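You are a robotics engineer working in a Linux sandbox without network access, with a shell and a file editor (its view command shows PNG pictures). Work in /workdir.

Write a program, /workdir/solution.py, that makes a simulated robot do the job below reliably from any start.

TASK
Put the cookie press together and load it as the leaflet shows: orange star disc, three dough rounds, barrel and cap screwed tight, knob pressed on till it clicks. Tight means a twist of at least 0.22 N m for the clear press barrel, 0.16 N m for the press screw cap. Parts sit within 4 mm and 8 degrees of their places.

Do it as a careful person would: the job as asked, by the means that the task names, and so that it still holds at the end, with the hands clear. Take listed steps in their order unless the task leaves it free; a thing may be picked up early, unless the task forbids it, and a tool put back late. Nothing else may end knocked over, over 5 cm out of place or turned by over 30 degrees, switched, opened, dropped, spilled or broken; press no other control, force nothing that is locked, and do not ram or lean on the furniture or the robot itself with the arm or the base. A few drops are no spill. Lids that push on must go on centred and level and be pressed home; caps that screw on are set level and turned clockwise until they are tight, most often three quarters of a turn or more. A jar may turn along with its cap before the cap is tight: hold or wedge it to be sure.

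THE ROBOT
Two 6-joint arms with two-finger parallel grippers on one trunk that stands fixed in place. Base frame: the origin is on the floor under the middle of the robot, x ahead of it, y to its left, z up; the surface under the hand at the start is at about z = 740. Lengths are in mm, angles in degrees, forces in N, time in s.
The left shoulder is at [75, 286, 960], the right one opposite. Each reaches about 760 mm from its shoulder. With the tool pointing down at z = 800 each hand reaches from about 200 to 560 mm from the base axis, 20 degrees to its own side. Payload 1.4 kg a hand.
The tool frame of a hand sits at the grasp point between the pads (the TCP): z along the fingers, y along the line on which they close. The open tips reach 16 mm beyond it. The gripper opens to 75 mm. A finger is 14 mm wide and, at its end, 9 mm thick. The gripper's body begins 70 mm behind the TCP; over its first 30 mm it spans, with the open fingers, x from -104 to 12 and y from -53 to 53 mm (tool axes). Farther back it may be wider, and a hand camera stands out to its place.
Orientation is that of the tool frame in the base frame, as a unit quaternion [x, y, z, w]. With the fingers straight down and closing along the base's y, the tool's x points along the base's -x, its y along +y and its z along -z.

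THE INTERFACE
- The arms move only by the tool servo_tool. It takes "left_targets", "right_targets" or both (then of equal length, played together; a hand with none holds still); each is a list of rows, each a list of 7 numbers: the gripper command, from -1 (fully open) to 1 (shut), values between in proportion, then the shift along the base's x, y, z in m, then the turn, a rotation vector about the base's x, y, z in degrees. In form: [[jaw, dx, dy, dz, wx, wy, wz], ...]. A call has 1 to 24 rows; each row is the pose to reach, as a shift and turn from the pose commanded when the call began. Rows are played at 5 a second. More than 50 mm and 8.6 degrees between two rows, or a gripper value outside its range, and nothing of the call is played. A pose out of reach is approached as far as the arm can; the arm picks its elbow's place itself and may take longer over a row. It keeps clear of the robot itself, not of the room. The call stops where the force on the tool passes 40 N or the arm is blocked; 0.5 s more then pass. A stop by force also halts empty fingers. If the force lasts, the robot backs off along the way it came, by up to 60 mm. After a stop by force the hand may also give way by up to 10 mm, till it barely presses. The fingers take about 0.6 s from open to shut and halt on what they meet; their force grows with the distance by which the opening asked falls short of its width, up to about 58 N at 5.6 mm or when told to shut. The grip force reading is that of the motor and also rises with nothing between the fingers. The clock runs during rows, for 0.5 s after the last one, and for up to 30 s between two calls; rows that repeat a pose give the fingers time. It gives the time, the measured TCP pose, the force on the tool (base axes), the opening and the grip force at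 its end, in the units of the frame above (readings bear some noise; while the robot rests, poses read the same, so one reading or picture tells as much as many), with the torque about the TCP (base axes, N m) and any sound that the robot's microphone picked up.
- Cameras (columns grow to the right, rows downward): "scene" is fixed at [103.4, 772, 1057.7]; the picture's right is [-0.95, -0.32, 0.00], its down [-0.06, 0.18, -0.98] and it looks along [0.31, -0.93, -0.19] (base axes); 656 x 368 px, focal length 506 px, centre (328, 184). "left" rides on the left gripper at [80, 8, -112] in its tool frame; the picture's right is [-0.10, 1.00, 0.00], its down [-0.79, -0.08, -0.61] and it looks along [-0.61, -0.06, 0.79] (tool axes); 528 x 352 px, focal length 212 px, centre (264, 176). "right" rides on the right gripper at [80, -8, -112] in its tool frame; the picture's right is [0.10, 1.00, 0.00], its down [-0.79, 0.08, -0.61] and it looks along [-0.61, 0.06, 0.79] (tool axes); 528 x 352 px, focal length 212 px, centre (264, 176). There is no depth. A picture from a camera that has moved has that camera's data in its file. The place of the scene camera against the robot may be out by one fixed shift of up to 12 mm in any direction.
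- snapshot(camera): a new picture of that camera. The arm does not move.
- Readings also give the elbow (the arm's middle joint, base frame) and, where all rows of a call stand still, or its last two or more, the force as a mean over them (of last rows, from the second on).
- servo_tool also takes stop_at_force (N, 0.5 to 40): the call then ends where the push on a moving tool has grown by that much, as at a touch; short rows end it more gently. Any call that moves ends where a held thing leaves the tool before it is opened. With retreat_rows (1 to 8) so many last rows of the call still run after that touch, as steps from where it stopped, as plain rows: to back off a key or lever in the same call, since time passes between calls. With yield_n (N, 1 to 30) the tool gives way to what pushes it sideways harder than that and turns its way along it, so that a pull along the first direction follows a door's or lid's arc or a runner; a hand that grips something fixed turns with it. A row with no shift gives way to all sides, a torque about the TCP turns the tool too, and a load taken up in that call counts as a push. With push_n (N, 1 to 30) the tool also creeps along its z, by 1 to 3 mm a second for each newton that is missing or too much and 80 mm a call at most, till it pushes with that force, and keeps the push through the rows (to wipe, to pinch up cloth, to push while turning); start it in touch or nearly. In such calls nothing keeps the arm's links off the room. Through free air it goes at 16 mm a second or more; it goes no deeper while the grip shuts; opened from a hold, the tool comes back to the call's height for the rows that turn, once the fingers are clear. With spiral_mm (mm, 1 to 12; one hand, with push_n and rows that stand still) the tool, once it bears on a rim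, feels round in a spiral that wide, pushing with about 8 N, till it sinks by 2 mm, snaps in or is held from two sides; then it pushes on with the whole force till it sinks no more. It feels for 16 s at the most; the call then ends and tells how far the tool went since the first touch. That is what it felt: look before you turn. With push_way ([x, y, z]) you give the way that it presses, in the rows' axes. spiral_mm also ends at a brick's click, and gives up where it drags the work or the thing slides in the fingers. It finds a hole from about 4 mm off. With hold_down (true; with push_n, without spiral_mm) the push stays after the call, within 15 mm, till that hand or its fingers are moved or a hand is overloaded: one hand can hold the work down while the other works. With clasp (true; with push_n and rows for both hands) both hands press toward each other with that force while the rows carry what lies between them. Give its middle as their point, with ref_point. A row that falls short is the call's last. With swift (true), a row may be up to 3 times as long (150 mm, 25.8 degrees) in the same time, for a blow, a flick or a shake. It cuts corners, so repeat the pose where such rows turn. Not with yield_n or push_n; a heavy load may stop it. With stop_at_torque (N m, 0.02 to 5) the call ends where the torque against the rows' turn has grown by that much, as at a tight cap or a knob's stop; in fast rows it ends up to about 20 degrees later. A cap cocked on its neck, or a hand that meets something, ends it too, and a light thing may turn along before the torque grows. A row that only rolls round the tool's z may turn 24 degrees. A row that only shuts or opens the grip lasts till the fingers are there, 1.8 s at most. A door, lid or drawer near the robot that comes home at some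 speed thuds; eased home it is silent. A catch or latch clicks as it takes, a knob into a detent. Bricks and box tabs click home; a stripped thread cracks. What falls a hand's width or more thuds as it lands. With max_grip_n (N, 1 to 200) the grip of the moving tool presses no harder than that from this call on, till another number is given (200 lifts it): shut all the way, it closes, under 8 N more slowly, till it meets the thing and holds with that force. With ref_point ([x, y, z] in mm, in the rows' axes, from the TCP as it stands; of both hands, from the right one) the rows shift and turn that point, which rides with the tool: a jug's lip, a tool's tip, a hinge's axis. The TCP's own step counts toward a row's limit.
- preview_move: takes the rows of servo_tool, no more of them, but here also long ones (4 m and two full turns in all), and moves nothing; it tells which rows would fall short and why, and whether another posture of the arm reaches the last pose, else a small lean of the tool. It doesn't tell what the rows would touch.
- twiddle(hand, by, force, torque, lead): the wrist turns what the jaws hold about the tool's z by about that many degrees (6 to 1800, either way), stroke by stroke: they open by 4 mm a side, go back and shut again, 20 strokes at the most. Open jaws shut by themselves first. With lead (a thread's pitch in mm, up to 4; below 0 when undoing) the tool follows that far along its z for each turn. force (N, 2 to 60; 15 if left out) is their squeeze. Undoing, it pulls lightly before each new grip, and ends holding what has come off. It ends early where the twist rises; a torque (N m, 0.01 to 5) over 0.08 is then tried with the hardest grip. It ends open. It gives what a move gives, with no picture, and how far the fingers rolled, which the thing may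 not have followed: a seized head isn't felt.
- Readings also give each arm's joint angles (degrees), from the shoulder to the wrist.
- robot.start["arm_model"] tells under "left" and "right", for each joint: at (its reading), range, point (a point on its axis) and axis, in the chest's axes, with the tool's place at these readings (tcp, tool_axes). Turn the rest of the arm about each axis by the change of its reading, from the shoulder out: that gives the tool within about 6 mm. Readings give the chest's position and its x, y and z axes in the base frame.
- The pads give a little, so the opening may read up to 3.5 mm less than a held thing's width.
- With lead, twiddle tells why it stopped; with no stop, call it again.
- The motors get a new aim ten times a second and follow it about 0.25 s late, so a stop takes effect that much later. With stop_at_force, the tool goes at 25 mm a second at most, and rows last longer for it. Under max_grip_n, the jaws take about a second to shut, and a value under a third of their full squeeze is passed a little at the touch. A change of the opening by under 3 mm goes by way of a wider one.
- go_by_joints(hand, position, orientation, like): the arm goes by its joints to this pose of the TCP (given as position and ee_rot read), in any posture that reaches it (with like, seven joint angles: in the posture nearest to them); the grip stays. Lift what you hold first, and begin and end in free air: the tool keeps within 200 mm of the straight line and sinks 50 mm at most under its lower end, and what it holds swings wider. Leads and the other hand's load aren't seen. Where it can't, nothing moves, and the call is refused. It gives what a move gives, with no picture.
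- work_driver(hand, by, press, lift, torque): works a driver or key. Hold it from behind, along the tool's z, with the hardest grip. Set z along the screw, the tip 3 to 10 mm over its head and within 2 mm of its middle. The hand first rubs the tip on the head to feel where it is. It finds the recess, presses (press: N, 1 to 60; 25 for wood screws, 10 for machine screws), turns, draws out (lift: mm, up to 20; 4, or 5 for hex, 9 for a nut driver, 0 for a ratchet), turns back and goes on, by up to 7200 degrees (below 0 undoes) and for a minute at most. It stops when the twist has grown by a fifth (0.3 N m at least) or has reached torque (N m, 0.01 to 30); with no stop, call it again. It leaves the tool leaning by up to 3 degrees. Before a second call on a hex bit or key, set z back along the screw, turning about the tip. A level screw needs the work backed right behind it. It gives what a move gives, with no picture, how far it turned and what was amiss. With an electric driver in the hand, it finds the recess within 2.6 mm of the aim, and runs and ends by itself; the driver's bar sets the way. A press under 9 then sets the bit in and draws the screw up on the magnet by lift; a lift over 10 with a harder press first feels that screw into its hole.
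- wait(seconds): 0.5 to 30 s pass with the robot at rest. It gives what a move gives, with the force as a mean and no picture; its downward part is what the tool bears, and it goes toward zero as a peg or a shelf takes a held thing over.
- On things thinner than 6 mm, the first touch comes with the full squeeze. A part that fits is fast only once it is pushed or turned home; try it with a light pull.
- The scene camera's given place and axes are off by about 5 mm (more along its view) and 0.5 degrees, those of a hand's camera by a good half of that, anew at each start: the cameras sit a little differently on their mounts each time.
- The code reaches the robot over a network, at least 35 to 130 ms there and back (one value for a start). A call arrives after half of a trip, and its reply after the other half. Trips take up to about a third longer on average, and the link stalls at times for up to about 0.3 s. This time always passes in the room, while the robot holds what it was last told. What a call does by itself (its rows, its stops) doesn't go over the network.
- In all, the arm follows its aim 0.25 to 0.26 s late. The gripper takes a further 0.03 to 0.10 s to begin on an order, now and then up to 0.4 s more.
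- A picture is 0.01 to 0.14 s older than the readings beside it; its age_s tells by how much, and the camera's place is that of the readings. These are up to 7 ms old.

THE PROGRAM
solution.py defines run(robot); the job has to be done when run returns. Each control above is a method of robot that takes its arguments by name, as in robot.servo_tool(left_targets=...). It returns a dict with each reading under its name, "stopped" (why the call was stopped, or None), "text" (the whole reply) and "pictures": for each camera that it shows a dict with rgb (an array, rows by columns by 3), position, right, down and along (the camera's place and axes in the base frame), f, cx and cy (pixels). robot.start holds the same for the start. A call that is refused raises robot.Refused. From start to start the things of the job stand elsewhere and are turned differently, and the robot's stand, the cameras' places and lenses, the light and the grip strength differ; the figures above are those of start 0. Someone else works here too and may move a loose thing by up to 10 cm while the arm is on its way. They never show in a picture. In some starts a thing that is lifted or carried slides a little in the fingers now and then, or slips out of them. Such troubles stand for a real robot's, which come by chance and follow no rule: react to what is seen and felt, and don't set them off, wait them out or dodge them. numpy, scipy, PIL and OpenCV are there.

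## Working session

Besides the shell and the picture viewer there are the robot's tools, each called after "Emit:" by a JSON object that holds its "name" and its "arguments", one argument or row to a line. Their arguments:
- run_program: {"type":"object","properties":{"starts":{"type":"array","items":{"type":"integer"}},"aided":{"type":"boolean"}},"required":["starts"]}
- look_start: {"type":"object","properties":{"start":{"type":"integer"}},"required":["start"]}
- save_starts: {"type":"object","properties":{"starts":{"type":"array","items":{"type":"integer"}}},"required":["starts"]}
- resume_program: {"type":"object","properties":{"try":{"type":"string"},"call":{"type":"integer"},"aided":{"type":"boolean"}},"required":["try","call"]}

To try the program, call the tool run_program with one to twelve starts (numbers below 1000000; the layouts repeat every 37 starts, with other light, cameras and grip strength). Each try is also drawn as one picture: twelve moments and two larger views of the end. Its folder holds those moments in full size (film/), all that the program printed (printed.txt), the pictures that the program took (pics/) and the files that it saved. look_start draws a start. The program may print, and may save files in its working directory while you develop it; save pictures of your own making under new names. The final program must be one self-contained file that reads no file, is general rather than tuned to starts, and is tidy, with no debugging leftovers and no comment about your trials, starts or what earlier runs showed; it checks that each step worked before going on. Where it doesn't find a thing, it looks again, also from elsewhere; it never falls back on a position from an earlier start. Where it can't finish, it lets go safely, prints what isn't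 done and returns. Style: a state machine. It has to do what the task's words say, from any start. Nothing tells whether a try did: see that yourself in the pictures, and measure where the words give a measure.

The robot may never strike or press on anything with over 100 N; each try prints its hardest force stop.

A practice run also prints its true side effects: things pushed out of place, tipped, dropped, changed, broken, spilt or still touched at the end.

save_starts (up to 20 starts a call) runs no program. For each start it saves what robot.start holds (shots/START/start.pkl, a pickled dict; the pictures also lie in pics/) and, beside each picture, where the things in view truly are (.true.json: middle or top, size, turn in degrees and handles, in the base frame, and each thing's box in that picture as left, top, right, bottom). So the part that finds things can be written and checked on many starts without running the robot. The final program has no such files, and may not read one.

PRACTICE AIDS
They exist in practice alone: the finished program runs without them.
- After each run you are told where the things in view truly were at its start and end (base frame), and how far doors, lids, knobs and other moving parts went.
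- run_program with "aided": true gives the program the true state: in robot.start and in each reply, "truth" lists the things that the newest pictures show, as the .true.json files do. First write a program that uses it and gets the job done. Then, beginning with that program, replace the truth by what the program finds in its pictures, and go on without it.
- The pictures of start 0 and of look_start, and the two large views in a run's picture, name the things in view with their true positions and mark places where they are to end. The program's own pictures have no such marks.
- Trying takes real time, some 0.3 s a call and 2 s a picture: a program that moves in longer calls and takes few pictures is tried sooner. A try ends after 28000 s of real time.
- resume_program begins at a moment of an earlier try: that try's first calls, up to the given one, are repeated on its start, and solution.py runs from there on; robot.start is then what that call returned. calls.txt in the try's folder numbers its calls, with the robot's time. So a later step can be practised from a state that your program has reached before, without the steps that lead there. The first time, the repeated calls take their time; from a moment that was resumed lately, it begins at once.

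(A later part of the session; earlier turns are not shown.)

```bash
cd /workdir; cat src/d_world.py src/e_hands.py
```

```text
# ---------------------------------------------------------------- what stands where

class Thing:
    """A part, the level on which it should stand, and how far that is in doubt.

    It counts as fallen from a fall till it has been seen to stand upright.
    """

    def __init__(self, kind, body):
        self.kind, self.body = kind, body
        self.level, self.doubt, self.fallen = kind.level, kind.doubt, False


def level_shifts(span):
    return shifts((AHEAD, span), (LEFT, span))


def cheapest(entries):
    return min(entries, key=lambda entry: entry[0])


def best_of(entries):
    return max(entries, key=lambda entry: entry[0])


class World:
    """The things on the table, fitted together with the arms' errors to all pictures."""

    SURE = 0.25

    def __init__(self, arms):
        self.arms, self.things, self.views = arms, [], []

    def others(self, thing):
        return [other.body for other in self.things if other is not thing]

    @staticmethod
    def match(view, kind, body, span, others=()):
        """The body fitted to a picture, and how surely it is a part of that kind."""
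        twists = level_shifts(span)
        if body.toppled and not body.upturned:
            twists = np.vstack([twists, leans((UP, 12))])
        body, strength = view.fit(body, twists, others)
        return body, strength and strength * view.likeness(kind, body)

    def sight(self, view):
        """Note where in a picture the things show that are still at their places."""
        view.sightings = []
        for thing in self.things:
            body, quality = self.match(view, thing.kind, thing.body, 4, self.others(thing))
            if quality > self.SURE and not thing.fallen:
                view.sightings.append((thing, view.project(body.middle), body.shape.height / 2))

    def learn(self, view):
        """Mend the arms' errors and the things' places by one more picture."""
        self.sight(view)
        self.views.append(view)
        self.adjust()

    def unpin(self, thing):
        """Part a thing that moves from the pictures of its old place."""
        former = copy.copy(thing)
        for view in self.views:
            view.sightings = [(former if seen is thing else seen, *rest) for seen, *rest in view.sightings]

    def measure(self, view, thing):
        """Put a thing's place right by a picture from close by; False if it isn't about there."""
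        body, quality = self.match(view, thing.kind, thing.body, 7, self.others(thing))
        if quality < self.SURE:
            return False
        if apart(body.foot, thing.body.foot) > 4:
            self.unpin(thing)
        thing.body = body
        return True

    def trace(self, thing, views, reach=1000):
        """Find again a thing that was moved; False if these pictures don't show it."""
        grid = Grid(thing.body.base, reach)
        levels = np.arange(TABLE, thing.kind.level + 1, 9)
        quality, bodies = best_of(self.search(thing.kind, level, views, grid, 3, thing) for level in levels)
        body = Body(thing.kind.shape, np.median([b.foot for b in bodies.values()], axis=0)) if bodies else None
        if thing.fallen:
            quality, body = self.examine(thing, views, grid, [body.foot] if bodies else [])
        if quality < self.SURE or body is None:
            return False
        self.unpin(thing)
        thing.body, thing.level = body, body.base[2]
        return True

    def examine(self, thing, views, grid, places):
        """How surely, where and in what posture a fallen thing shows, at these places or at other likely ones."""
        kind, others, found = thing.kind, self.others(thing), []
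        signs = views[-1].signs(kind, grid, others)
        for _ in range(4):
            places = places + [grid.peak(signs)[1]]
            signs[grid.distance_from(places[-1]) < 25] = 0
        for place in places:
            for posture in kind.shape.postures(place):
                body, quality = self.match(views[-1], kind, posture, 16, others)
                found.append((quality, body))
        return best_of(found)

    def search(self, kind, level, views, grid, slack, itself=None):
        """The likeliest place of a part: how sure it is, and its body in each view that shows it."""
        maps = [view.evidence(kind, level, grid) for view in views]
        total = sum(cv2.dilate(score, disk(slack)) * weight for score, weight in maps)
        total /= sum(weight for _, weight in maps) + 0.3
        for other in self.others(itself):
            total[grid.distance_from(other.foot) < other.shape.radius + kind.shape.radius - 6] = 0
        best = 0.0, {}
        for _ in range(4):
            cell, place = grid.peak(total)
            if total[cell] <= 0.05 + best[0] / 2:
                break
            away = grid.distance_from(place)
            bodies, merit, count = {}, 0.0, 0.3
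            for view, (score, weight) in zip(views, maps):
                if weight[cell] > 0:
                    foot = grid.peak((score + 1) * (away <= slack + CELL))[1] + (level - TABLE) * UP
                    body, quality = self.match(view, kind, Body(kind.shape, foot), 4, self.others(itself))
                    merit, count = merit + quality * weight[cell], count + (quality > 0) * weight[cell]
                    if quality > self.SURE:
                        bodies[view] = body
            best = best_of([best, (merit / count, bodies)])
            total[away < 25 + slack] = 0
        return best

    def find(self, kind, slack):
        """Search all pictures for a part and enter it among the things, if it shows."""
        quality, bodies = self.search(kind, kind.level, self.views, Grid(), slack)
        if quality > 0.8 * self.SURE and bodies:
            thing = Thing(kind, Body(kind.shape, np.median([body.foot for body in bodies.values()], axis=0)))
            self.things.append(thing)
            for view, body in bodies.items():
                view.sightings.append((thing, view.project(body.middle), body.shape.height / 2))

    def adjust(self, tolerances=(2.0, 2.0)):
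        """Least squares for the arms' errors and the things' places; misfits past the tolerance count less."""
        views = [view for view in self.views if view.sightings]
        things = list(dict.fromkeys(s[0] for view in views for s in view.sightings))
        size = len(Kinematics.USUAL)
        first = {owner: size * k for k, owner in enumerate(self.arms)}
        first.update({thing: size * len(self.arms) + 3 * k for k, thing in enumerate(things)})
        for tolerance in tolerances:
            weights = np.concatenate([arm.SPREAD for arm in self.arms]
                                     + [[100, 100, thing.doubt] for thing in things]) ** -2.0
            wanted = np.concatenate([arm.USUAL - arm.errors for arm in self.arms]
                                    + [(thing.level - thing.body.foot[2]) * UP for thing in things])
            normal, pull = np.diag(weights), weights * wanted
            for view in views:
                slopes, misses, spread = self.linearise(view, first, len(pull), tolerance)
                weighted = np.linalg.solve(spread, slopes)
                normal += slopes.T @ weighted
                pull += misses @ weighted
            step = np.linalg.solve(normal, pull)
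            for arm in self.arms:
                arm.errors = arm.errors + step[first[arm]:][:size]
            for thing in things:
                thing.body = thing.body.moved(np.append(step[first[thing]:][:3], np.zeros(3)))
            for view in self.views:
                view.locate()

    @staticmethod
    def linearise(view, first, size, tolerance):
        """A picture's misfits, their slopes against the unknowns, and their covariance."""
        slopes = np.zeros((2 * len(view.sightings), size))
        by_pose, misses, noise = [], [], []
        for k, (thing, pixel, height) in enumerate(view.sightings):
            point = thing.body.foot + height * UP
            x, y, z = (point - view.eye) @ view.axes
            by_point = view.focal / z * np.array([[1, 0, -x / z], [0, 1, -y / z]]) @ view.axes.T
            slopes[2 * k:2 * k + 2, first[thing]:first[thing] + 3] = by_point
            by_pose.append(np.hstack([-by_point, np.radians(np.cross(by_point, point - view.eye))]))
            miss = pixel - view.project(point)
            blur = math.hypot(0.3, (0.2 + 0.2 * thing.doubt) * view.focal / z)
            misses += list(miss)
            noise += [blur**2 * (1 + miss @ miss / tolerance**2) ** 2] * 2
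        by_pose, start = np.vstack(by_pose), first[view.hand.arm]
        slopes[:, start:start + view.slopes.shape[1]] = by_pose @ view.slopes
        wobble = by_pose * np.repeat([0.4, 0.1], 3)
        return slopes, np.array(misses), np.diag(noise) + wobble @ wobble.T

    def missing(self):
        return list((Counter(VIVID + PLAIN) - Counter(thing.kind for thing in self.things)).elements())

    def take_stock(self):
        """Fit the arms' errors to the vivid parts, then find the others by the mended poses."""
        self.things = []
        for view in self.views:
            view.sightings = []
        for kind in VIVID:
            self.find(kind, 30)
        self.adjust((100, 30, 10, 5, 3))
        for kind in self.missing():
            self.find(kind, 5)
            self.adjust((5,))
        for view in self.views:
            self.sight(view)
        self.adjust()


# ---------------------------------------------------------------- moving the arms

# With the elbow's angle under this, the arm is nearly straight and the hand swings at each quick move.
STRAIGHT = 42.0

# The front edge (x, z) of the bench that carries the arms, and points in the hand that keep 26 mm off it.
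BENCH = np.array([165.0, 853.0])
HULL = np.array([(80, 0, -120)] + [(x, y, z) for y in (-40, 40) for x, z in (
    (-20, -4), (-36, -4), (-88, -56), (-8, -70), (-72, -100), (-44, -160))], float)


def steps_between(a, b, step, angle=7.0):
    """Into how many rows the way between two poses has to be cut."""
    return 1 + int(max(np.linalg.norm(b[0] - a[0]) / step, np.linalg.norm(turn_of(b[1] @ a[1].T)) / angle))


class Link:
    """The robot, its latest readings and the sounds that it has heard."""

    def __init__(self, robot):
        self.robot, self.now, self.heard = robot, robot.start, ""

    def servo(self, **arguments):
        try:
            self.now = self.robot.servo_tool(**arguments)
        except self.robot.Refused as refusal:
            raise Trouble(f"a move was refused ({refusal})") from refusal
        self.heard += str(self.now.get("heard", ""))
        return self.now


class Hand:
    """An arm with its gripper and camera.

    load is the body that it holds, in the tool's frame; lost is where the last one slipped out.
    """

    def __init__(self, link, name, side):
        self.link, self.name, self.side, self.arm = link, name, side, Kinematics(side)
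        self.jaw, self.load, self.lost, self.white = -1.0, None, None, None
        tcp, axes = self.told_pose
        eye, eye_axes = camera_pose(link.now["pictures"][name])
        self.told_mount = (eye - tcp) @ axes, axes.T @ eye_axes
        self.eye = self.told_mount[0]

    def reading(self, name):
        return np.array(self.link.now[f"{self.name}_{name}"], float)

    @property
    def width(self):
        return float(self.reading("gripper_width"))

    @property
    def told_pose(self):
        return self.reading("position"), Rotation.from_quat(self.reading("ee_rot")).as_matrix()

    @property
    def q(self):
        q = self.arm.joints(*self.told_pose)
        return np.delete(self.reading("joint angles"), 2) if q is None else q

    @property
    def pose(self):
        return self.arm.true_pose(self.q)

    @property
    def carried(self):
        return self.load.placed(*self.pose)

    def facing(self, point, swing=0.0, pitch=0.0):
        """Tool axes at a point, swung from the direction in which the arm reaches out to it."""
        return attitude(bearing(point - self.arm.base) + swing, pitch)

    def off_bench(self, q):
        """How much closer the hand could get to the bench, or its camera to the foot of an arm."""
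        tcp, axes, _ = self.arm.chain(q)
        points = tcp + HULL @ axes.T
        return min(np.hypot(*(points[:, ::2] - BENCH).clip(0).T).min() - 26,
                   apart(np.abs(points[0]), np.abs(self.arm.base)) - 86)

    def reaches(self, tcp, axes, slack=2.0):
        """The joint angles for a pose, or None if it is too near the arm's limits or the bench."""
        q = self.arm.solve(tcp, axes, 2)
        return q if self.arm.slack(q) >= slack and self.off_bench(q) > slack else None

    def aim(self, tcp, axes):
        """What the readings will say at a true pose."""
        q = self.arm.solve(tcp, axes)
        if self.arm.slack(q) < -2:
            raise Trouble(f"the {self.name} arm can't reach far enough")
        return self.arm.chain(q)[:2]

    def servo(self, moves, **options):
        """Play rows of a shift and a turn; False if the call was stopped."""
        rows = [[float(v) for v in (self.jaw, *np.divide(shift, 1000), *spin)] for shift, spin in moves]
        stopped = self.link.servo(**{f"{self.name}_targets": rows}, **options)["stopped"]
        if self.load is not None and (self.width < 3 or "left the tool" in (stopped or "")):
            self.lost, self.load = self.carried, None
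            raise Trouble(f"the {self.name} hand lost its load")
        return not stopped

    def eased(self, poses):
        """These poses, with short steps and a rest added where the arm is nearly straight."""
        way, last, rest = [], self.q, 0
        for pose in poses:
            q = self.arm.joints(*pose)
            q = last if q is None else q
            count = int(abs(min(q[2], STRAIGHT) - min(last[2], STRAIGHT)) / 0.4)
            way += [self.arm.chain(between)[:2] for between in np.linspace(last, q, count + 2)[1:-1]] + [pose]
            last, rest = q, 8 if count else max(0, rest - 1)
        return way + way[-1:] * rest

    def play(self, poses, **options):
        """Go through poses as the readings tell them, which also takes out the arm's lag so far."""
        poses = self.eased(poses)
        for first in range(0, len(poses), 22):
            tcp, axes = self.told_pose
            moves = [(p - tcp, turn_of(a @ axes.T)) for p, a in poses[first:first + 22]]
            if not self.servo(moves, **options):
                return False
        return True

    def nudge(self, shift=(0, 0, 0), rest=0, **options):
        """Shift from the commanded pose, then stand still for some rows."""
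        return self.servo([(shift, np.zeros(3))] * (1 + rest), **options)

    def screw(self, angle, rows=1, rest=0, **options):
        """Turn clockwise about the true vertical, from the commanded pose."""
        tcp, axes = self.pose
        (start, start_axes), *poses = (self.aim(tcp, turn(-a * UP) @ axes) for a in np.linspace(0, angle, rows + 1))
        return self.servo([(p - start, turn_of(a @ start_axes.T)) for p, a in poses + poses[-1:] * rest], **options)

    def glide(self, tcp, axes, step=15.0, **options):
        """Go straight to a pose."""
        start, goal = self.told_pose, self.aim(tcp, axes)
        spin = turn_of(goal[1] @ start[1].T)
        shares = np.linspace(0, 1, steps_between(start, goal, step) + 1)[1:]
        poses = [(start[0] + s * (goal[0] - start[0]), turn(s * spin) @ start[1]) for s in shares]
        return self.play(poses + [goal], **options)

    def settle(self, tcp, axes, within=0.5):
        """Come to rest right at a pose, always from the same side so that friction acts alike."""
        goal = self.aim(tcp, axes)
        detour = goal[0] + self.facing(tcp) @ [0, 3, -3], goal[1]
        for _ in range(4):
            if apart(self.told_pose[0], goal[0]) < within and abs(self.told_pose[0][2] - goal[0][2]) < 1.5:
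                return
            self.play([detour, detour, goal, goal])

    def follow(self, way):
        """Go along joint angles."""
        poses = [self.arm.chain(q)[:2] for q in way]
        if not self.play(poses + poses[-1:]):
            raise Trouble(f"the {self.name} arm was stopped on its way")

    def sink(self, depth, force=5.0):
        """Feel downward, by about this depth at most, till the tool bears on something."""
        tcp, axes = self.pose
        way = self.aim(tcp - depth * UP, axes)[0] - self.aim(tcp, axes)[0]
        push = {"push_n": force, "push_way": list(way / np.linalg.norm(way))}
        height, rows = tcp[2], min(23, int(depth / 4))
        while height > tcp[2] - depth - 8:
            self.nudge(rest=rows, **push)
            before, height, rows = height, self.pose[0][2], 2
            if before - height < 1.5:
                return

    def ease_off(self):
        """Rise just so far that the tool bears on nothing."""
        height = self.pose[0][2]
        for _ in range(8):
            if self.pose[0][2] < height + 1.2:
                self.nudge(2.5 * UP)

    def withdraw(self, distance):
        """Go back and up, as far as the arm reaches."""
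        tcp, axes = self.pose
        for share, way in itertools.product((1, 0.75, 0.5, 0.25), (UP - axes[:, 2], -axes[:, 2])):
            goal = tcp + share * distance * way / np.linalg.norm(way)
            if self.reaches(goal, axes, 0) is not None:
                self.glide(goal, axes, 10)
                return

    def grip(self, force):
        self.jaw = 1.0
        self.nudge(rest=1, max_grip_n=force)

    def open(self, width=75.0):
        jaw = 1 - min(width, 75) / 37.5
        if jaw != self.jaw:
            self.jaw, self.load = jaw, None
            self.nudge()

    def look(self):
        view = View(self, self.link.robot.snapshot(camera=self.name)["pictures"][self.name])
        if self.white is not None:
            view.balance()
        return view

    def inspect_load(self):
        """Take a picture and see in it how the load sits in the fingers."""
        view = self.look()
        x, y, z = view.tool.T
        before = self.load.placed(view.tcp, view.tool)
        body, _ = view.fit(before, np.vstack([shifts((x, 5), (y, 1.5), (z, 5)), leans((y, 6))]), held=True)
        points = before.contour(view.eye)[0]
        moved = body.foot + (points - before.foot) @ before.axes @ body.axes.T
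        if np.linalg.norm(view.project(moved) - view.project(points), axis=1).mean() > 1.5:
            self.load = view.load = body.within(view.tcp, view.tool)
        return view

    def deepen(self, drop):
        """Take the load to be this much lower than thought, along the ray on which the camera sees it."""
        ray = self.load.middle - self.eye
        self.load = self.load.moved(np.append(-drop * ray / (ray @ self.load.axes[:, 2]), np.zeros(3)))

    def calibrate(self, views):
        """Find the camera's place by the fingers, and its white balance by the table."""
        self.eye = self.eye - np.median([view.finger_offset() for view in views], axis=0)
        self.white = np.median([c for c in map(View.table_colour, views) if c is not None], axis=0)
        for view in views:
            view.locate()
            view.balance()
```

```bash
cd /workdir; cat src/f_plan.py
```

```text
# ---------------------------------------------------------------- planning

# Spheres that enclose a finger (x, z, radius) and the rest of the hand (x, y, z, radius), in tool axes.
FINGER_SPHERES = ([(x, 11, 5) for x in (3, -4)] + [(x, 1, 6) for x in (2, -6, -13)]
                  + [(x, -12, 7) for x in (2, -9, -20)] + [(x, -27, 9) for x in (1, -14, -29)]
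                  + [(x, -45, 11) for x in (0, -15, -30, -45)])
BODY_SPHERES = ([(x, y, -79, 20) for x in (-86, -59, -32, -5) for y in (-37, -12, 12, 37)]
                + [(-82, y, -58, 16) for y in (-37, -12, 12, 37)]
                + [(82, 0, -119, 23), (45, 0, -130, 18), (-44, 0, -130, 48)])

# How far the fingertips reach beyond the TCP.
TIP = 16.0

# How far back a hand stands to look at a thing before it takes it.
HOVER = 50.0

# How far the wrist is wound either way for a stroke of screwing.
WIND = 110.0


class Handling(NamedTuple):
    """How a part is held: at what height, how far beyond the TCP, at what width and how hard.

    On their way to it the fingers are wider by play. lying is another height for when it lies.
    """
    height: float
    beyond: float
    width: float
    force: float
    play: float = 24.0
    lying: float = 0.0

    @property
    def opening(self):
        return min(75.0, self.width + self.play)

    def load(self, shape, pitch):
        """A body so held at this pitch, in the tool's frame."""
        axes = attitude(0, pitch).T
        return Body(shape, self.beyond * UP - self.height * axes[:, 2], axes)

    def raised(self, height):
        return self._replace(height=self.height + height, force=200)

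    def stretched(self):
        """The same with the very tips, for a thing at the end of the arm's reach."""
        return self._replace(beyond=self.beyond + 6)

    def toppled(self, body):
        """The same for a body that lies on its side or upside down."""
        height = body.shape.height - 12 if body.upturned else self.lying or self.height
        return self._replace(height=height, beyond=8)


HANDLING = {RING: Handling(14, 9, 58, 40), DISC: Handling(2, 14, 47, 25),
            BARREL: Handling(80, 8, 48, 200), COCOA: Handling(20, 8, 40, 15, lying=14),
            VANILLA: Handling(20, 8, 40, 15, lying=14), PLUNGER: Handling(68, 4, 11, 40, lying=30),
            CAP: Handling(11, 11.5, 58, 40), KNOB: Handling(20, 10, 36, 200)}


class Grip(NamedTuple):
    """A way to take hold of a thing."""
    hand: Hand
    axes: np.ndarray
    handling: Handling

    def pose(self, body, back=0.0):
        """The tool's pose at the body, or so far back on its way there."""
        way = UP - self.axes[:, 2]
        point = body.foot + body.axes[:, 2] * self.handling.height
        return point - self.axes[:, 2] * self.handling.beyond + back * way / np.linalg.norm(way), self.axes

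    def lookout(self, body, back=HOVER):
        """The pose from which to look at the body first; by the bench, the camera has to see past its edge."""
        tcp, axes = self.pose(body, back)
        return tcp + max(0, BENCH[0] + 75 - body.middle[0]) * AHEAD, axes


def pitch_of(load):
    """The tool's pitch at which a load stands upright."""
    return math.degrees(math.atan2(-load.axes[0, 2], -load.axes[2, 2]))


def upright(hand, load, foot, swing):
    """The tool's pose with a load standing upright on a point."""
    axes = hand.facing(foot, swing, pitch_of(load))
    return foot - axes @ load.foot, axes


def release_leans(body):
    """How far from upright a body may be when it is next let go, best first.

    A lying one is stood up, or else only turned as it lies; an upturned one goes on its side.
    """
    tipping = bearing((body.shape.height / 2, body.shape.solids[0][1]))
    return (90,) if body.upturned else (*range(0, int(0.66 * tipping), 5), body.tilt) if body.toppled else (0,)


def stand_in(load, lean):
    """A body that stands upright on the level of a load's lowest point when the load leans by this much."""
    axes = attitude(0, pitch_of(load) - math.copysign(lean, pitch_of(load)))
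    return Body(load.shape, load.placed(np.zeros(3), axes).base @ axes, axes.T)


def spheres(hand, q, width, load=None):
    """Centres and radii of spheres round the fingers, the load, the hand and the forearm, in this order."""
    tcp, axes, (_, elbow, wrist, knuckle) = hand.arm.chain(q)
    local = [(x, side * (width / 2 + r - 1), z, r) for side in (-1, 1) for x, z, r in FINGER_SPHERES]
    for _, radius, low, high in load.shape.solids + load.shape.walls if load else ():
        local += [(*(load.foot + z * load.axes[:, 2]), radius) for z in np.arange(low + 4, high, 18)]
    local = np.array(local + BODY_SPHERES, float)
    true_tcp, true_axes = hand.arm.true_pose(q)
    links = np.vstack([knuckle, np.linspace(wrist, elbow, 5)]) + true_tcp - tcp
    return np.vstack([true_tcp + local[:, :3] @ true_axes.T, links]), np.append(local[:, 3], [45] * 6)


class Planner:
    """Finds free places, grips and ways among the things of a world.

    failed lists the poses at which a grip went wrong.
    """

    SWINGS = sorted(range(-105, 106, 15), key=abs)

    def __init__(self, world):
        self.world, self.grid = world, Grid()
        self.bare, self.leaflet, self.rest, self.failed = None, math.inf, [], []

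    def map_table(self):
        """Work out where the table is bare, and where the leaflet and the discs' rest stand."""
        world, votes, weights = self.world, 0.0, 0.1
        for view in world.views:
            image, shown = view.overhead(self.grid, TABLE)
            weight = shown * view.nearness(self.grid)
            votes += weight * (((view.tint(image) / np.float32([0.07, 0.07, 0.2])) ** 2).sum(-1) < 1)
            weights += weight
        self.bare = cv2.medianBlur((votes > 0.4 * weights).astype(np.uint8), 3)
        discs = [t.body.foot for t in world.things if t.kind in (DISC, BLUE, YELLOW)]
        middle = np.abs(self.grid.y) < 150
        ends = (cv2.erode(self.bare, disk(10))[:, middle] * self.grid.x[:, None]).max(0)
        self.leaflet = max(np.percentile(ends, 15) + 10, *(t.body.foot[0] + 40 for t in world.things))
        along = max((a - b for a in discs for b in discs), key=np.linalg.norm)
        along = along / np.linalg.norm(along) if along.any() else AHEAD
        self.rest = [(*(discs[0] + k * along)[:2], 32, TABLE + 10) for k in range(-90, 91, 15)]
        for thing in world.things:
            if thing.kind in PLAIN + (KNOB,):
                away = self.grid.distance_from(thing.body.foot) - thing.body.shape.radius
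                if self.bare[(away > 14) & (away < 20)].mean() > 0.88:
                    self.bare[away <= 14] = 1
            if thing.doubt > 1:
                self.ground(thing)

    def ground(self, thing):
        """Take a thing's level for sure where it stands on the bare table, and doubt it elsewhere."""
        under = self.bare[self.grid.distance_from(thing.body.middle) < thing.body.shape.radius + 3]
        thing.doubt = 0.2 if under.size and under.mean() > 0.95 else 4.0
        if thing.doubt < 1:
            thing.level = TABLE
            thing.body.foot[2] += TABLE - thing.body.base[2]

    def obstacles(self, ignore=None):
        """Upright cylinders (x, y, radius, top) round all things but one."""
        columns = [column for body in self.world.others(ignore) for column in body.columns()]
        return np.reshape(self.rest + columns, (-1, 4))

    def room(self, centres, radii, obstacles):
        """The least gap between some spheres and the things or the leaning leaflet."""
        aside = np.hypot(centres[:, :1] - obstacles[:, 0], centres[:, 1:2] - obstacles[:, 1]) - obstacles[:, 2]
        gaps = np.hypot(aside.clip(0), (centres[:, 2:] - obstacles[:, 3]).clip(0)).min(1, initial=999)
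        leaflet = self.leaflet + 0.3 * (centres[:, 2] - TABLE) - centres[:, 0]
        return float((np.minimum(gaps, leaflet) - radii).min())

    def strain(self, hand, poses, width, obstacles, wanted):
        """The cost of these poses for want of room or for a straight arm; infinite if one can't be taken."""
        room, elbow = wanted, STRAIGHT + 4
        for pose in poses:
            q = hand.reaches(*pose)
            if q is None:
                return math.inf
            centres, radii = spheres(hand, q, width)
            body = (centres[:, 2] - radii - TABLE)[2 * len(FINGER_SPHERES):].min()
            room, elbow = min(room, body + 8, self.room(centres, radii, obstacles)), min(elbow, q[2])
        return (wanted - room) ** 2 / 3 + (STRAIGHT + 4 - elbow) ** 2 / 6 if room > wanted / 3 else math.inf

    def grip(self, hand, thing, handling, surcharges):
        """The cost and the best of a hand's grips on a thing, given what each pitch costs later on."""
        obstacles, best = self.obstacles(thing), (math.inf, None)
        square = -bearing(thing.body.foot - hand.arm.base)
        for (pitch, surcharge), swing in itertools.product(surcharges.items(), self.SWINGS + [square]):
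            cost = max(pitch, -2 * pitch) + surcharge + abs(swing) / 12
            if cost < best[0]:
                grip = Grip(hand, hand.facing(thing.body.foot, swing, pitch), handling)
                best = cheapest([best, (cost + self.access(grip, thing.body, obstacles), grip)])
        return best

    def access(self, grip, body, obstacles):
        """The cost of getting at a body with a grip."""
        poses = [grip.pose(body), grip.lookout(body), grip.pose(body, HOVER / 2)]
        failures = sum(steps_between(poses[0], pose, 12, 25) == 1 for pose in self.failed)
        return 25 * failures + self.strain(grip.hand, poses, grip.handling.opening, obstacles, 16)

    def righting(self, hands, thing, body, handling):
        """The cost and the best grip for turning a thing that lies like this body as far up as can be."""
        obstacles, best = self.obstacles(thing), (math.inf, None)
        turns = range(0, 360, 15) if body.upturned else (0, 180)
        for hand, angle, pitch in itertools.product(hands, turns, range(-35, 51, 5)):
            grip = Grip(hand, attitude(bearing(body.axes[:, 2]) + angle, pitch), handling.toppled(body))
            load, choice = body.within(*grip.pose(body)), release_leans(body)
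            cost = abs(pitch) / 10 + min(
                ((lean - choice[0]) ** 2 / 40 for lean in choice if -41 < pitch_of(stand_in(load, lean)) < 56),
                default=math.inf)
            if cost < best[0]:
                best = cheapest([best, (cost + self.access(grip, body, obstacles), grip)])
        return best

    def rake(self, thing, hands):
        """A way to set the shut fingertips on a thing's top with the wrist rolled, which reaches farthest."""
        obstacles, best = self.obstacles(thing), (math.inf, None)
        for hand, pitch, roll in itertools.product(hands, (45, 50, 55, 60), (90, -90)):
            axes = hand.facing(thing.body.foot, 0, pitch) @ about(2, roll)
            grip = Grip(hand, axes, Handling(thing.body.shape.height + 10, TIP, 0, 0, 4))
            poses = [grip.pose(thing.body, back) for back in (0, HOVER)]
            best = cheapest([best, (pitch + self.strain(hand, poses, 4, obstacles, 16), grip)])
        return best[1]

    def delivery(self, hand, load, foot, heights, onto=None, sequel=None):
        """The cost and the best swing for holding a load upright at these heights over a point.

        sequel gives what the first of these poses costs later on.
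        """
        obstacles, best = self.obstacles(onto), (math.inf, None)
        for swing in self.SWINGS:
            if abs(swing) / 12 < best[0]:
                poses = [upright(hand, load, foot + height * UP, swing) for height in heights]
                cost = abs(swing) / 12 + self.strain(hand, poses, 70, obstacles, 20)
                best = cheapest([best, (cost + (sequel(poses[0]) if sequel and cost < best[0] else 0), swing)])
        return best

    def spot_costs(self, thing, hands):
        """A map of how ill each place suits for standing a thing on, to be worked at by these hands.

        The hands need room on the near side of far things, and on the far side of those by the bench.
        """
        margin = cv2.distanceTransform(np.pad(self.bare, 1), cv2.DIST_L2, 5)[1:-1, 1:-1] * CELL
        costs = np.where(margin > thing.body.shape.radius + 8, 3 * (60 - margin).clip(0), math.inf)
        costs += 6 * (BENCH[0] + 90 - self.grid.x[:, None]).clip(0)
        for other in self.world.others(thing):
            gap = self.grid.distance_from(other.foot) - other.shape.radius - thing.body.shape.radius
            wanted = 75 if other.shape.height > 50 else 50
            costs += np.where(gap > 18, 2 * (wanted - gap).clip(0), math.inf)
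            base = min((hand.arm.base for hand in hands), key=lambda point: apart(point, other.foot))
            if other.foot[0] < BENCH[0] + 80 and other.shape is not DISC_SHAPE:
                costs += 3 * (130 - self.grid.distance_from(other.foot + 50 * AHEAD)).clip(0)
            if apart(base, other.foot) > 520:
                behind = other.foot + (base - other.foot) * 160 / apart(base, other.foot)
                costs += (120 - self.grid.distance_from(behind)).clip(0) * (apart(base, other.foot) - 520) / 100
        return costs

    def spots(self, thing, hand, heir):
        """Free places near a thing where one hand can stand it and another, or the same, take it; best first."""
        away = self.grid.distance_from(hand.arm.base)
        costs = self.spot_costs(thing, [heir]) + np.where((230 < away) & (away < 610), 0, math.inf)
        costs += 0.3 * self.grid.distance_from(thing.body.foot)
        costs += (np.abs(self.grid.distance_from(heir.arm.base) - 380) - 90).clip(0)
        while costs.min() < math.inf:
            place = self.grid.peak(-costs)[1]
            yield place
            costs[self.grid.distance_from(place) < 40] = math.inf

    def site(self, press, hands):
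        """Where to build the press, and the hand that can screw on it there."""
        found = []
        for main, helper in (hands, hands[::-1]):
            near, far = (self.grid.distance_from(hand.arm.base) for hand in (main, helper))
            costs = self.spot_costs(press, hands) + np.where((270 < near) & (near < 435), 0, math.inf)
            costs += 0.6 * (far - 440).clip(0) + 200 * (far > 620)
            costs += 2 * (near - 400).clip(0) + 2 * (330 - near).clip(0)
            costs += 110 * (self.grid.distance_from(press.body.foot) > CELL)
            cell, place = self.grid.peak(-costs)
            found.append((costs[cell], place, main))
        cost, place, main = cheapest(found)
        if cost == math.inf:
            raise Trouble("there is no free place for the press")
        return place, main

    def meeting(self, hand, holder):
        """Where one hand can turn the lifted press while the other holds its ring, and the holder's pitch."""
        obstacles, best = self.obstacles(), (math.inf, None)
        for x, y, z in itertools.product(range(280, 441, 40), range(40, 241, 40), (830, 860, 885)):
            place = np.array([x, y * hand.side, z], float)
            poses = [upright(hand, hand.load, place, swing) for swing in (0, WIND, -WIND)]
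            cost = apart(place, hand.pose[0]) / 50 + (z - 830) / 10 + self.strain(hand, poses, 60, obstacles, 20)
            for pitch in (85, 80) if cost < best[0] else ():
                axes = holder.facing(place, 0, pitch)
                poses = [(place + 12 * UP - back * axes[:, 2], axes) for back in (90, 45, 4)]
                strain = self.strain(holder, poses, 75, obstacles, 30)
                best = cheapest([best, (cost + 85 - pitch + strain, (place, pitch))])
        if best[1] is None:
            raise Trouble("the hands find no place to meet")
        return best[1]

    def way(self, hand, goal):
        """Joint angles, row by row, of the lowest way to a goal that keeps well clear of everything."""
        obstacles, best = self.obstacles(), (-math.inf, None)
        for height in (0, 880, 920, 960, 1000, 1050):
            stops = [hand.q, self.raised(hand, hand.q, height), self.raised(hand, goal, height), goal]
            way = stops[:1]
            for a, b in zip(stops, stops[1:]):
                if a is not b and np.abs(a - b).max() > 0.2:
                    probes = [hand.arm.chain(q)[:2] for q in np.linspace(a, b, 5)]
                    count = max(steps_between(p, q, 8, 1.8) for p, q in zip(probes, probes[1:]))
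                    way += list(np.linspace(a, b, count + 1)[1:])
            rooms = []
            for q in way:
                centres, radii = spheres(hand, q, hand.width, hand.load)
                rooms.append(min(self.room(centres, radii, obstacles), (centres[:, 2] - radii).min() - TABLE - 25,
                                 hand.off_bench(q) + 30))
            ramp = 6.0 * np.arange(len(way))
            wanted = np.minimum(np.minimum(rooms[0] + ramp, rooms[-1] + ramp[::-1]), 30)
            best = best_of([best, (min(rooms - wanted), way[1:] or [goal])])
            if best[0] > -3:
                break
        return best[1]

    @staticmethod
    def raised(hand, q, height):
        """Joint angles with the tool at least this high, drawn in as far as that needs."""
        tcp, axes, _ = hand.arm.chain(q)
        inward = (hand.arm.base - tcp) * [1, 1, 0] / apart(hand.arm.base, tcp)
        for pull in range(0, 300, 15) if tcp[2] < height else ():
            found = hand.arm.joints(tcp + pull * inward + (height - tcp[2]) * UP, axes)
            if hand.arm.slack(found) > 2 and found[2] > STRAIGHT:
                return found
        return q
```

```bash
cd /workdir; sed -n 1,340p src/g_job.py
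```

```text
# ---------------------------------------------------------------- the job

class Step(NamedTuple):
    """A part's place in the press.

    Heights are those of its foot over the table: where it ends up, where it meets the press when
    it is off centre, and how low it gets in the hand. It is lined up from gap above the mouth, and
    goes in with its far edge dipped by lean. twist is what it is screwed to, in N m.
    """
    kind: Kind
    seat: float
    mouth: float
    release: float
    gap: float = 32.0
    lean: float = 0.0
    twist: float = 0.0


STEPS = (Step(DISC, 8, 32, 25, gap=48, lean=20), Step(BARREL, 13, 24, 17.5, twist=0.22),
         Step(COCOA, 13, 108, 98), Step(VANILLA, 37, 108, 98), Step(COCOA, 61, 108, 98),
         Step(PLUNGER, 85, 108, 88), Step(CAP, 96, 175, 101, gap=24, twist=0.16), Step(KNOB, 165, 175, 165, gap=24))

# The pitches of the hand, and those at which its camera judges distances well.
PITCHES = (*range(0, 56, 5), -5, -10, -20, -30)
STEEP = range(0, 26, 5)

# Poses of the left hand (x, y, z, yaw, pitch); the right one's are mirrored.
PARK = (230, 390, 1000, 25, 0)
LOOKOUTS = ((330, 300, 990, 0, 0), (400, 260, 980, -5, 30), (470, 130, 930, -100, 15),
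            (350, 70, 980, -35, 25), (270, 90, 960, -60, -5), (400, 10, 920, 30, 5), (300, 150, 910, 10, 12))


def mirrored(hand, x, y, z, yaw, pitch):
    return np.array([x, y * hand.side, z], float), attitude(yaw * hand.side, pitch)


class Job:
    """The state machine. Each state is a method that returns the next one."""

    TRIES = 8

    def __init__(self, robot):
        self.link = Link(robot)
        self.hands = Hand(self.link, "left", 1), Hand(self.link, "right", -1)
        self.world = World([hand.arm for hand in self.hands])
        self.planner = Planner(self.world)
        self.hand = self.main = self.hands[1]
        self.press = self.before = self.part = self.carrying = None
        self.stage, self.swing = self.survey, 0.0
        self.done = self.troubles = self.misses = self.moves = self.rounds = 0

    @property
    def step(self):
        return STEPS[self.done]

    def run(self, state=None):
        state = state or self.survey
        while state:
            try:
                state = state()
            except Exception as trouble:
                print(f"{state.__name__}: {trouble}")
                self.troubles += 1
                state = self.recover if self.troubles < self.TRIES else self.give_up

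    # ------------------------------------------------------------ getting about and looking

    def other(self, hand):
        return self.hands[hand is self.hands[0]]

    def travel(self, hand, tcp, axes):
        goal = hand.reaches(tcp, axes, -1)
        if goal is None:
            raise Trouble(f"the {hand.name} arm can't reach far enough")
        hand.follow(self.planner.way(hand, goal))

    def park(self, hand):
        self.travel(hand, *mirrored(hand, *PARK))

    def use(self, hand):
        """Go on with this hand, with the other one out of the way."""
        if hand is not self.hand:
            self.park(self.hand)
            self.hand = hand
        return hand

    def scout(self, hand):
        """Pictures from the lookouts that are clear; each round has other ones."""
        self.use(hand).open()
        shift = 30 * turn(100 * self.rounds * UP)[:, 0] * (self.rounds > 0)
        for lookout in LOOKOUTS:
            tcp, axes = mirrored(hand, *lookout)
            if self.planner.strain(hand, [(tcp + shift, axes)], 75, self.planner.obstacles(), 25) == 0:
                self.travel(hand, tcp + shift, axes)
                yield hand.look()

    def seek(self, thing):
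        """Look all over the table for a thing that has left its place."""
        views = []
        self.rounds += 1
        for hand in (self.hand, self.other(self.hand)):
            for view in self.scout(hand):
                views.append(view)
                if len(views) > 1 and self.world.trace(thing, views[-3:]):
                    return
        raise Trouble(f"the {thing.kind.name} is nowhere to be seen")

    def visit(self, thing):
        """A picture of a thing from close above."""
        height = thing.body.shape.height
        above = Handling(height / 2, height / 2 + 45, 75, 0) if thing.fallen else Handling(height + 20, 0, 75, 0)
        _, grip = cheapest([self.planner.grip(hand, thing, above, dict.fromkeys(PITCHES, 4 * (hand is not self.hand)))
                            for hand in self.hands])
        if grip:
            self.use(grip.hand).open()
            self.travel(grip.hand, *grip.lookout(thing.body, HOVER / 2))
        return self.hand.look()

    def confirm(self, view, thing):
        """Whether a thing is still at its place; if not, find out where it went."""
        if view.load is None:
            self.world.learn(view)
        before = thing.body
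        if self.world.measure(view, thing):
            return apart(before.foot, thing.body.foot) < 5
        if not self.world.trace(thing, [view], 140):
            if view.load is not None:
                raise Trouble(f"the {thing.kind.name} has left its place")
            self.seek(thing)
        self.planner.ground(thing)
        return False

    def retrieve(self, thing):
        """Find a thing that has fallen, and see from close by how it lies."""
        thing.fallen = True
        for _ in range(4):
            before = thing.body
            if not self.world.trace(thing, [self.visit(thing)], 140):
                self.seek(thing)
            elif apart(before.middle, thing.body.middle) < 15:
                self.planner.ground(thing)
                thing.fallen = thing.body.toppled
                return
        raise Trouble(f"the {thing.kind.name} doesn't come to rest")

    # ------------------------------------------------------------ handling

    def best_grip(self, thing, handling, place=None, heights=(0, 35), lean=0.0, choosy=False):
        """The best grip of either hand that can also hold a thing over this place, or over a free one."""
        found = [(50 if choosy else math.inf, None)]
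        for hand in self.hands:
            goal = next(self.planner.spots(thing, hand, self.main), None) if place is None else place
            if goal is not None:
                surcharges = {pitch + lean: 4 * (hand is not self.hand) - lean + self.planner.delivery(
                    hand, handling.load(thing.kind.shape, pitch), goal, heights, self.press)[0]
                    for pitch in (STEEP if choosy else PITCHES)}
                found.append(self.planner.grip(hand, thing, handling, surcharges))
        return cheapest(found)[1]

    def press_grip(self):
        """The grip for putting the next part into the press: a good one, till the part has been moved twice."""
        step = self.step
        heights = step.release, step.mouth + step.gap
        return self.best_grip(self.part, HANDLING[step.kind], self.press.body.foot, heights, step.lean, self.moves < 2)

    def screwing_grip(self):
        """A grip from straight above on the press's top part, with the wrist wound back."""
        handling = HANDLING[self.step.kind].raised(self.step.seat + 2)
        return Grip(self.main, self.main.facing(self.press.body.foot, WIND), handling)

    def righting(self, thing, body):
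        handling = HANDLING.get(thing.kind) or self.screwing_grip().handling
        return self.planner.righting(self.hands, thing, body, handling)

    def approach(self, thing, choose):
        """Hover at a thing in the way that choose gives, following it if it is moved meanwhile."""
        for _ in range(6):
            grip = choose()
            if grip is None:
                raise Trouble(f"there is no way to take the {thing.kind.name}")
            hand = self.use(grip.hand)
            hand.open(grip.handling.opening)
            self.travel(hand, *grip.lookout(thing.body))
            pose = grip.pose(thing.body)
            if self.confirm(hand.look(), thing):
                self.world.unpin(thing)
                return grip
            self.planner.failed.append(pose)
        raise Trouble(f"the {thing.kind.name} doesn't stay put")

    def take(self, thing, choose):
        """Grip a thing in the way that choose gives."""
        grip = self.approach(thing, choose)
        hand, pose = grip.hand, grip.pose(thing.body)
        self.planner.failed.append(pose)
        hand.glide(*grip.pose(thing.body, 28), 12)
        hand.glide(*pose, 5)
        if np.linalg.norm(hand.pose[0] - pose[0]) > 9:
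            raise Trouble(f"the fingers met something on their way to the {thing.kind.name}")
        hand.settle(*pose, within=1.5)
        hand.grip(grip.handling.force)
        if not -4.5 < hand.width - grip.handling.width < 1.5 + thing.doubt:
            raise Trouble(f"the fingers missed the {thing.kind.name}")
        self.planner.failed.pop()
        return grip

    def lift(self, thing, grip):
        """See how a thing that was just gripped sits in the fingers, and raise it."""
        hand = grip.hand
        held = thing.body.within(*hand.pose)
        axes = attitude(0, pitch_of(held)).T
        point = (held.foot + grip.handling.height * held.axes[:, 2]) * [1, 0, 1]
        hand.load = Body(held.shape, point - grip.handling.height * axes[:, 2], axes)
        across = grip.axes[:, 1]
        twists = shifts((across, 2), (np.cross(across, UP), 7))
        hand.load = hand.look().fit(hand.carried, twists, held=True)[0].within(*hand.pose)
        self.world.things.remove(thing)
        self.carrying = thing
        hand.glide(hand.pose[0] + 12 * UP, grip.axes, 6)
        hand.glide(*grip.pose(thing.body, HOVER))

    def let_go(self, hand, push=5, play=26):
        """Ease off this push, open and go back."""
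        hand.nudge(push * UP)
        hand.open(hand.width + play)
        self.carrying = None
        hand.withdraw(HOVER)

    def landings(self, thing, wanted):
        """Places, swings and leans for setting the load down; left lying, it must be easy to stand up next."""
        def sequel(pose):
            cost = self.righting(thing, hand.load.placed(*pose))[0]
            return cost if cost < 90 else math.inf

        hand = self.hand
        for lean in release_leans(thing.body):
            for place in itertools.chain(wanted, self.planner.spots(thing, hand, self.main)):
                _, swing = self.planner.delivery(hand, stand_in(hand.load, lean), place, (0, 35),
                                                 sequel=sequel if lean > 50 else None)
                if swing is not None:
                    yield place, swing, lean

    def set_down(self, *wanted):
        """Stand the load on the table, at the wanted place or else at a free one close by."""
        hand, thing = self.hand, self.carrying
        thing.body = Body(thing.body.shape, hand.carried.foot, thing.body.axes)
        for place, swing, lean in self.landings(thing, wanted):
            self.travel(hand, *upright(hand, stand_in(hand.load, lean), place + 35 * UP, swing))
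            hand.inspect_load()
            hand.glide(*upright(hand, stand_in(hand.load, lean), place + 12 * UP, swing), 6)
            hand.sink(12)
            if hand.carried.base[2] < TABLE + 10:
                break
            hand.withdraw(HOVER)
        else:
            raise Trouble(f"the {thing.kind.name} can't be set down")
        self.stand(thing, hand.carried.middle)
        self.let_go(hand)
        if thing.fallen:
            self.retrieve(thing)
        else:
            self.confirm(hand.look(), thing)

    def stand(self, thing, point):
        """Enter a thing as standing on the table under a point."""
        thing.body = Body(thing.kind.shape, [point[0], point[1], TABLE])
        self.world.things.append(thing)
        self.planner.ground(thing)

    def hold_over(self, thing, load, heights):
        """Hold a load at the last of these heights over a thing, and see whether that is still there."""
        hand = self.hand
        _, self.swing = self.planner.delivery(hand, load, thing.body.foot, heights, thing)
        if self.swing is None:
            raise Trouble(f"the load can't be brought to the {thing.kind.name}")
        self.travel(hand, *upright(hand, load, thing.body.foot + heights[-1] * UP, self.swing))
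        return self.confirm(hand.inspect_load(), thing)

    def leaned(self):
        """A body that stands upright when the load leans as the step asks."""
        return self.hand.load.moved(np.append(np.zeros(3), -self.step.lean * LEFT))

    def over_press(self, height, out=0.0):
        """The tool's pose with the load so high over the press, and so far beyond its middle."""
        tcp, axes = upright(self.hand, self.leaned(), self.press.body.foot + height * UP, self.swing)
        return tcp + out * np.cross(axes[:, 1], UP), axes

    def shift_press(self, point):
        """Take the press to have been dragged to under a point."""
        self.world.unpin(self.press)
        self.press.body = Body(self.press.kind.shape, [point[0], point[1], TABLE])

    def restack(self, height=None):
        """Have the press's shape show the step's part at this height, or not at all."""
        self.world.unpin(self.press)
        self.press.kind = self.before if height is None else self.before.topped(self.step.kind, height)
        self.press.body = Body(self.press.kind.shape, self.press.body.foot)

    # ------------------------------------------------------------ states

    def survey(self):
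        """Look over the table with both hands and find all the parts."""
        for hand in self.hands:
            views = list(self.scout(hand))
            hand.calibrate(views)
            self.world.views += views
        self.rounds += 1
        self.world.take_stock()
        missing = [kind.name for kind in self.world.missing() if kind not in (BLUE, YELLOW)]
        if missing:
            raise Trouble(f"not found: {', '.join(missing)}")
        self.planner.map_table()
        self.press = next(thing for thing in self.world.things if thing.kind is RING)
        self.stage = self.place_ring
        return self.stage

    def place_ring(self):
        """Have the ring stand where both hands can work at it."""
        ring = self.press
        place, self.main = self.planner.site(ring, self.hands)
        if apart(place, ring.body.foot) > 2 * CELL:
            if self.best_grip(ring, HANDLING[RING], place) is None:
                self.part = ring
                return self.relocate
            self.lift(ring, self.take(ring, lambda: self.best_grip(ring, HANDLING[RING], place)))
            self.set_down(place)
        self.stage = self.fetch
        return self.stage

    def fetch(self):
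        """Pick up the next part."""
        parts = [thing for thing in self.world.things if thing.kind is self.step.kind]
        self.part = min(parts, key=lambda thing: apart(thing.body.foot, self.press.body.foot))
        self.before, self.misses = self.press.kind, 0
        if self.part.doubt > 1 or self.press_grip() is None:
            return self.relocate
        self.lift(self.part, self.take(self.part, self.press_grip))
        return self.line_up

    def relocate(self):
```

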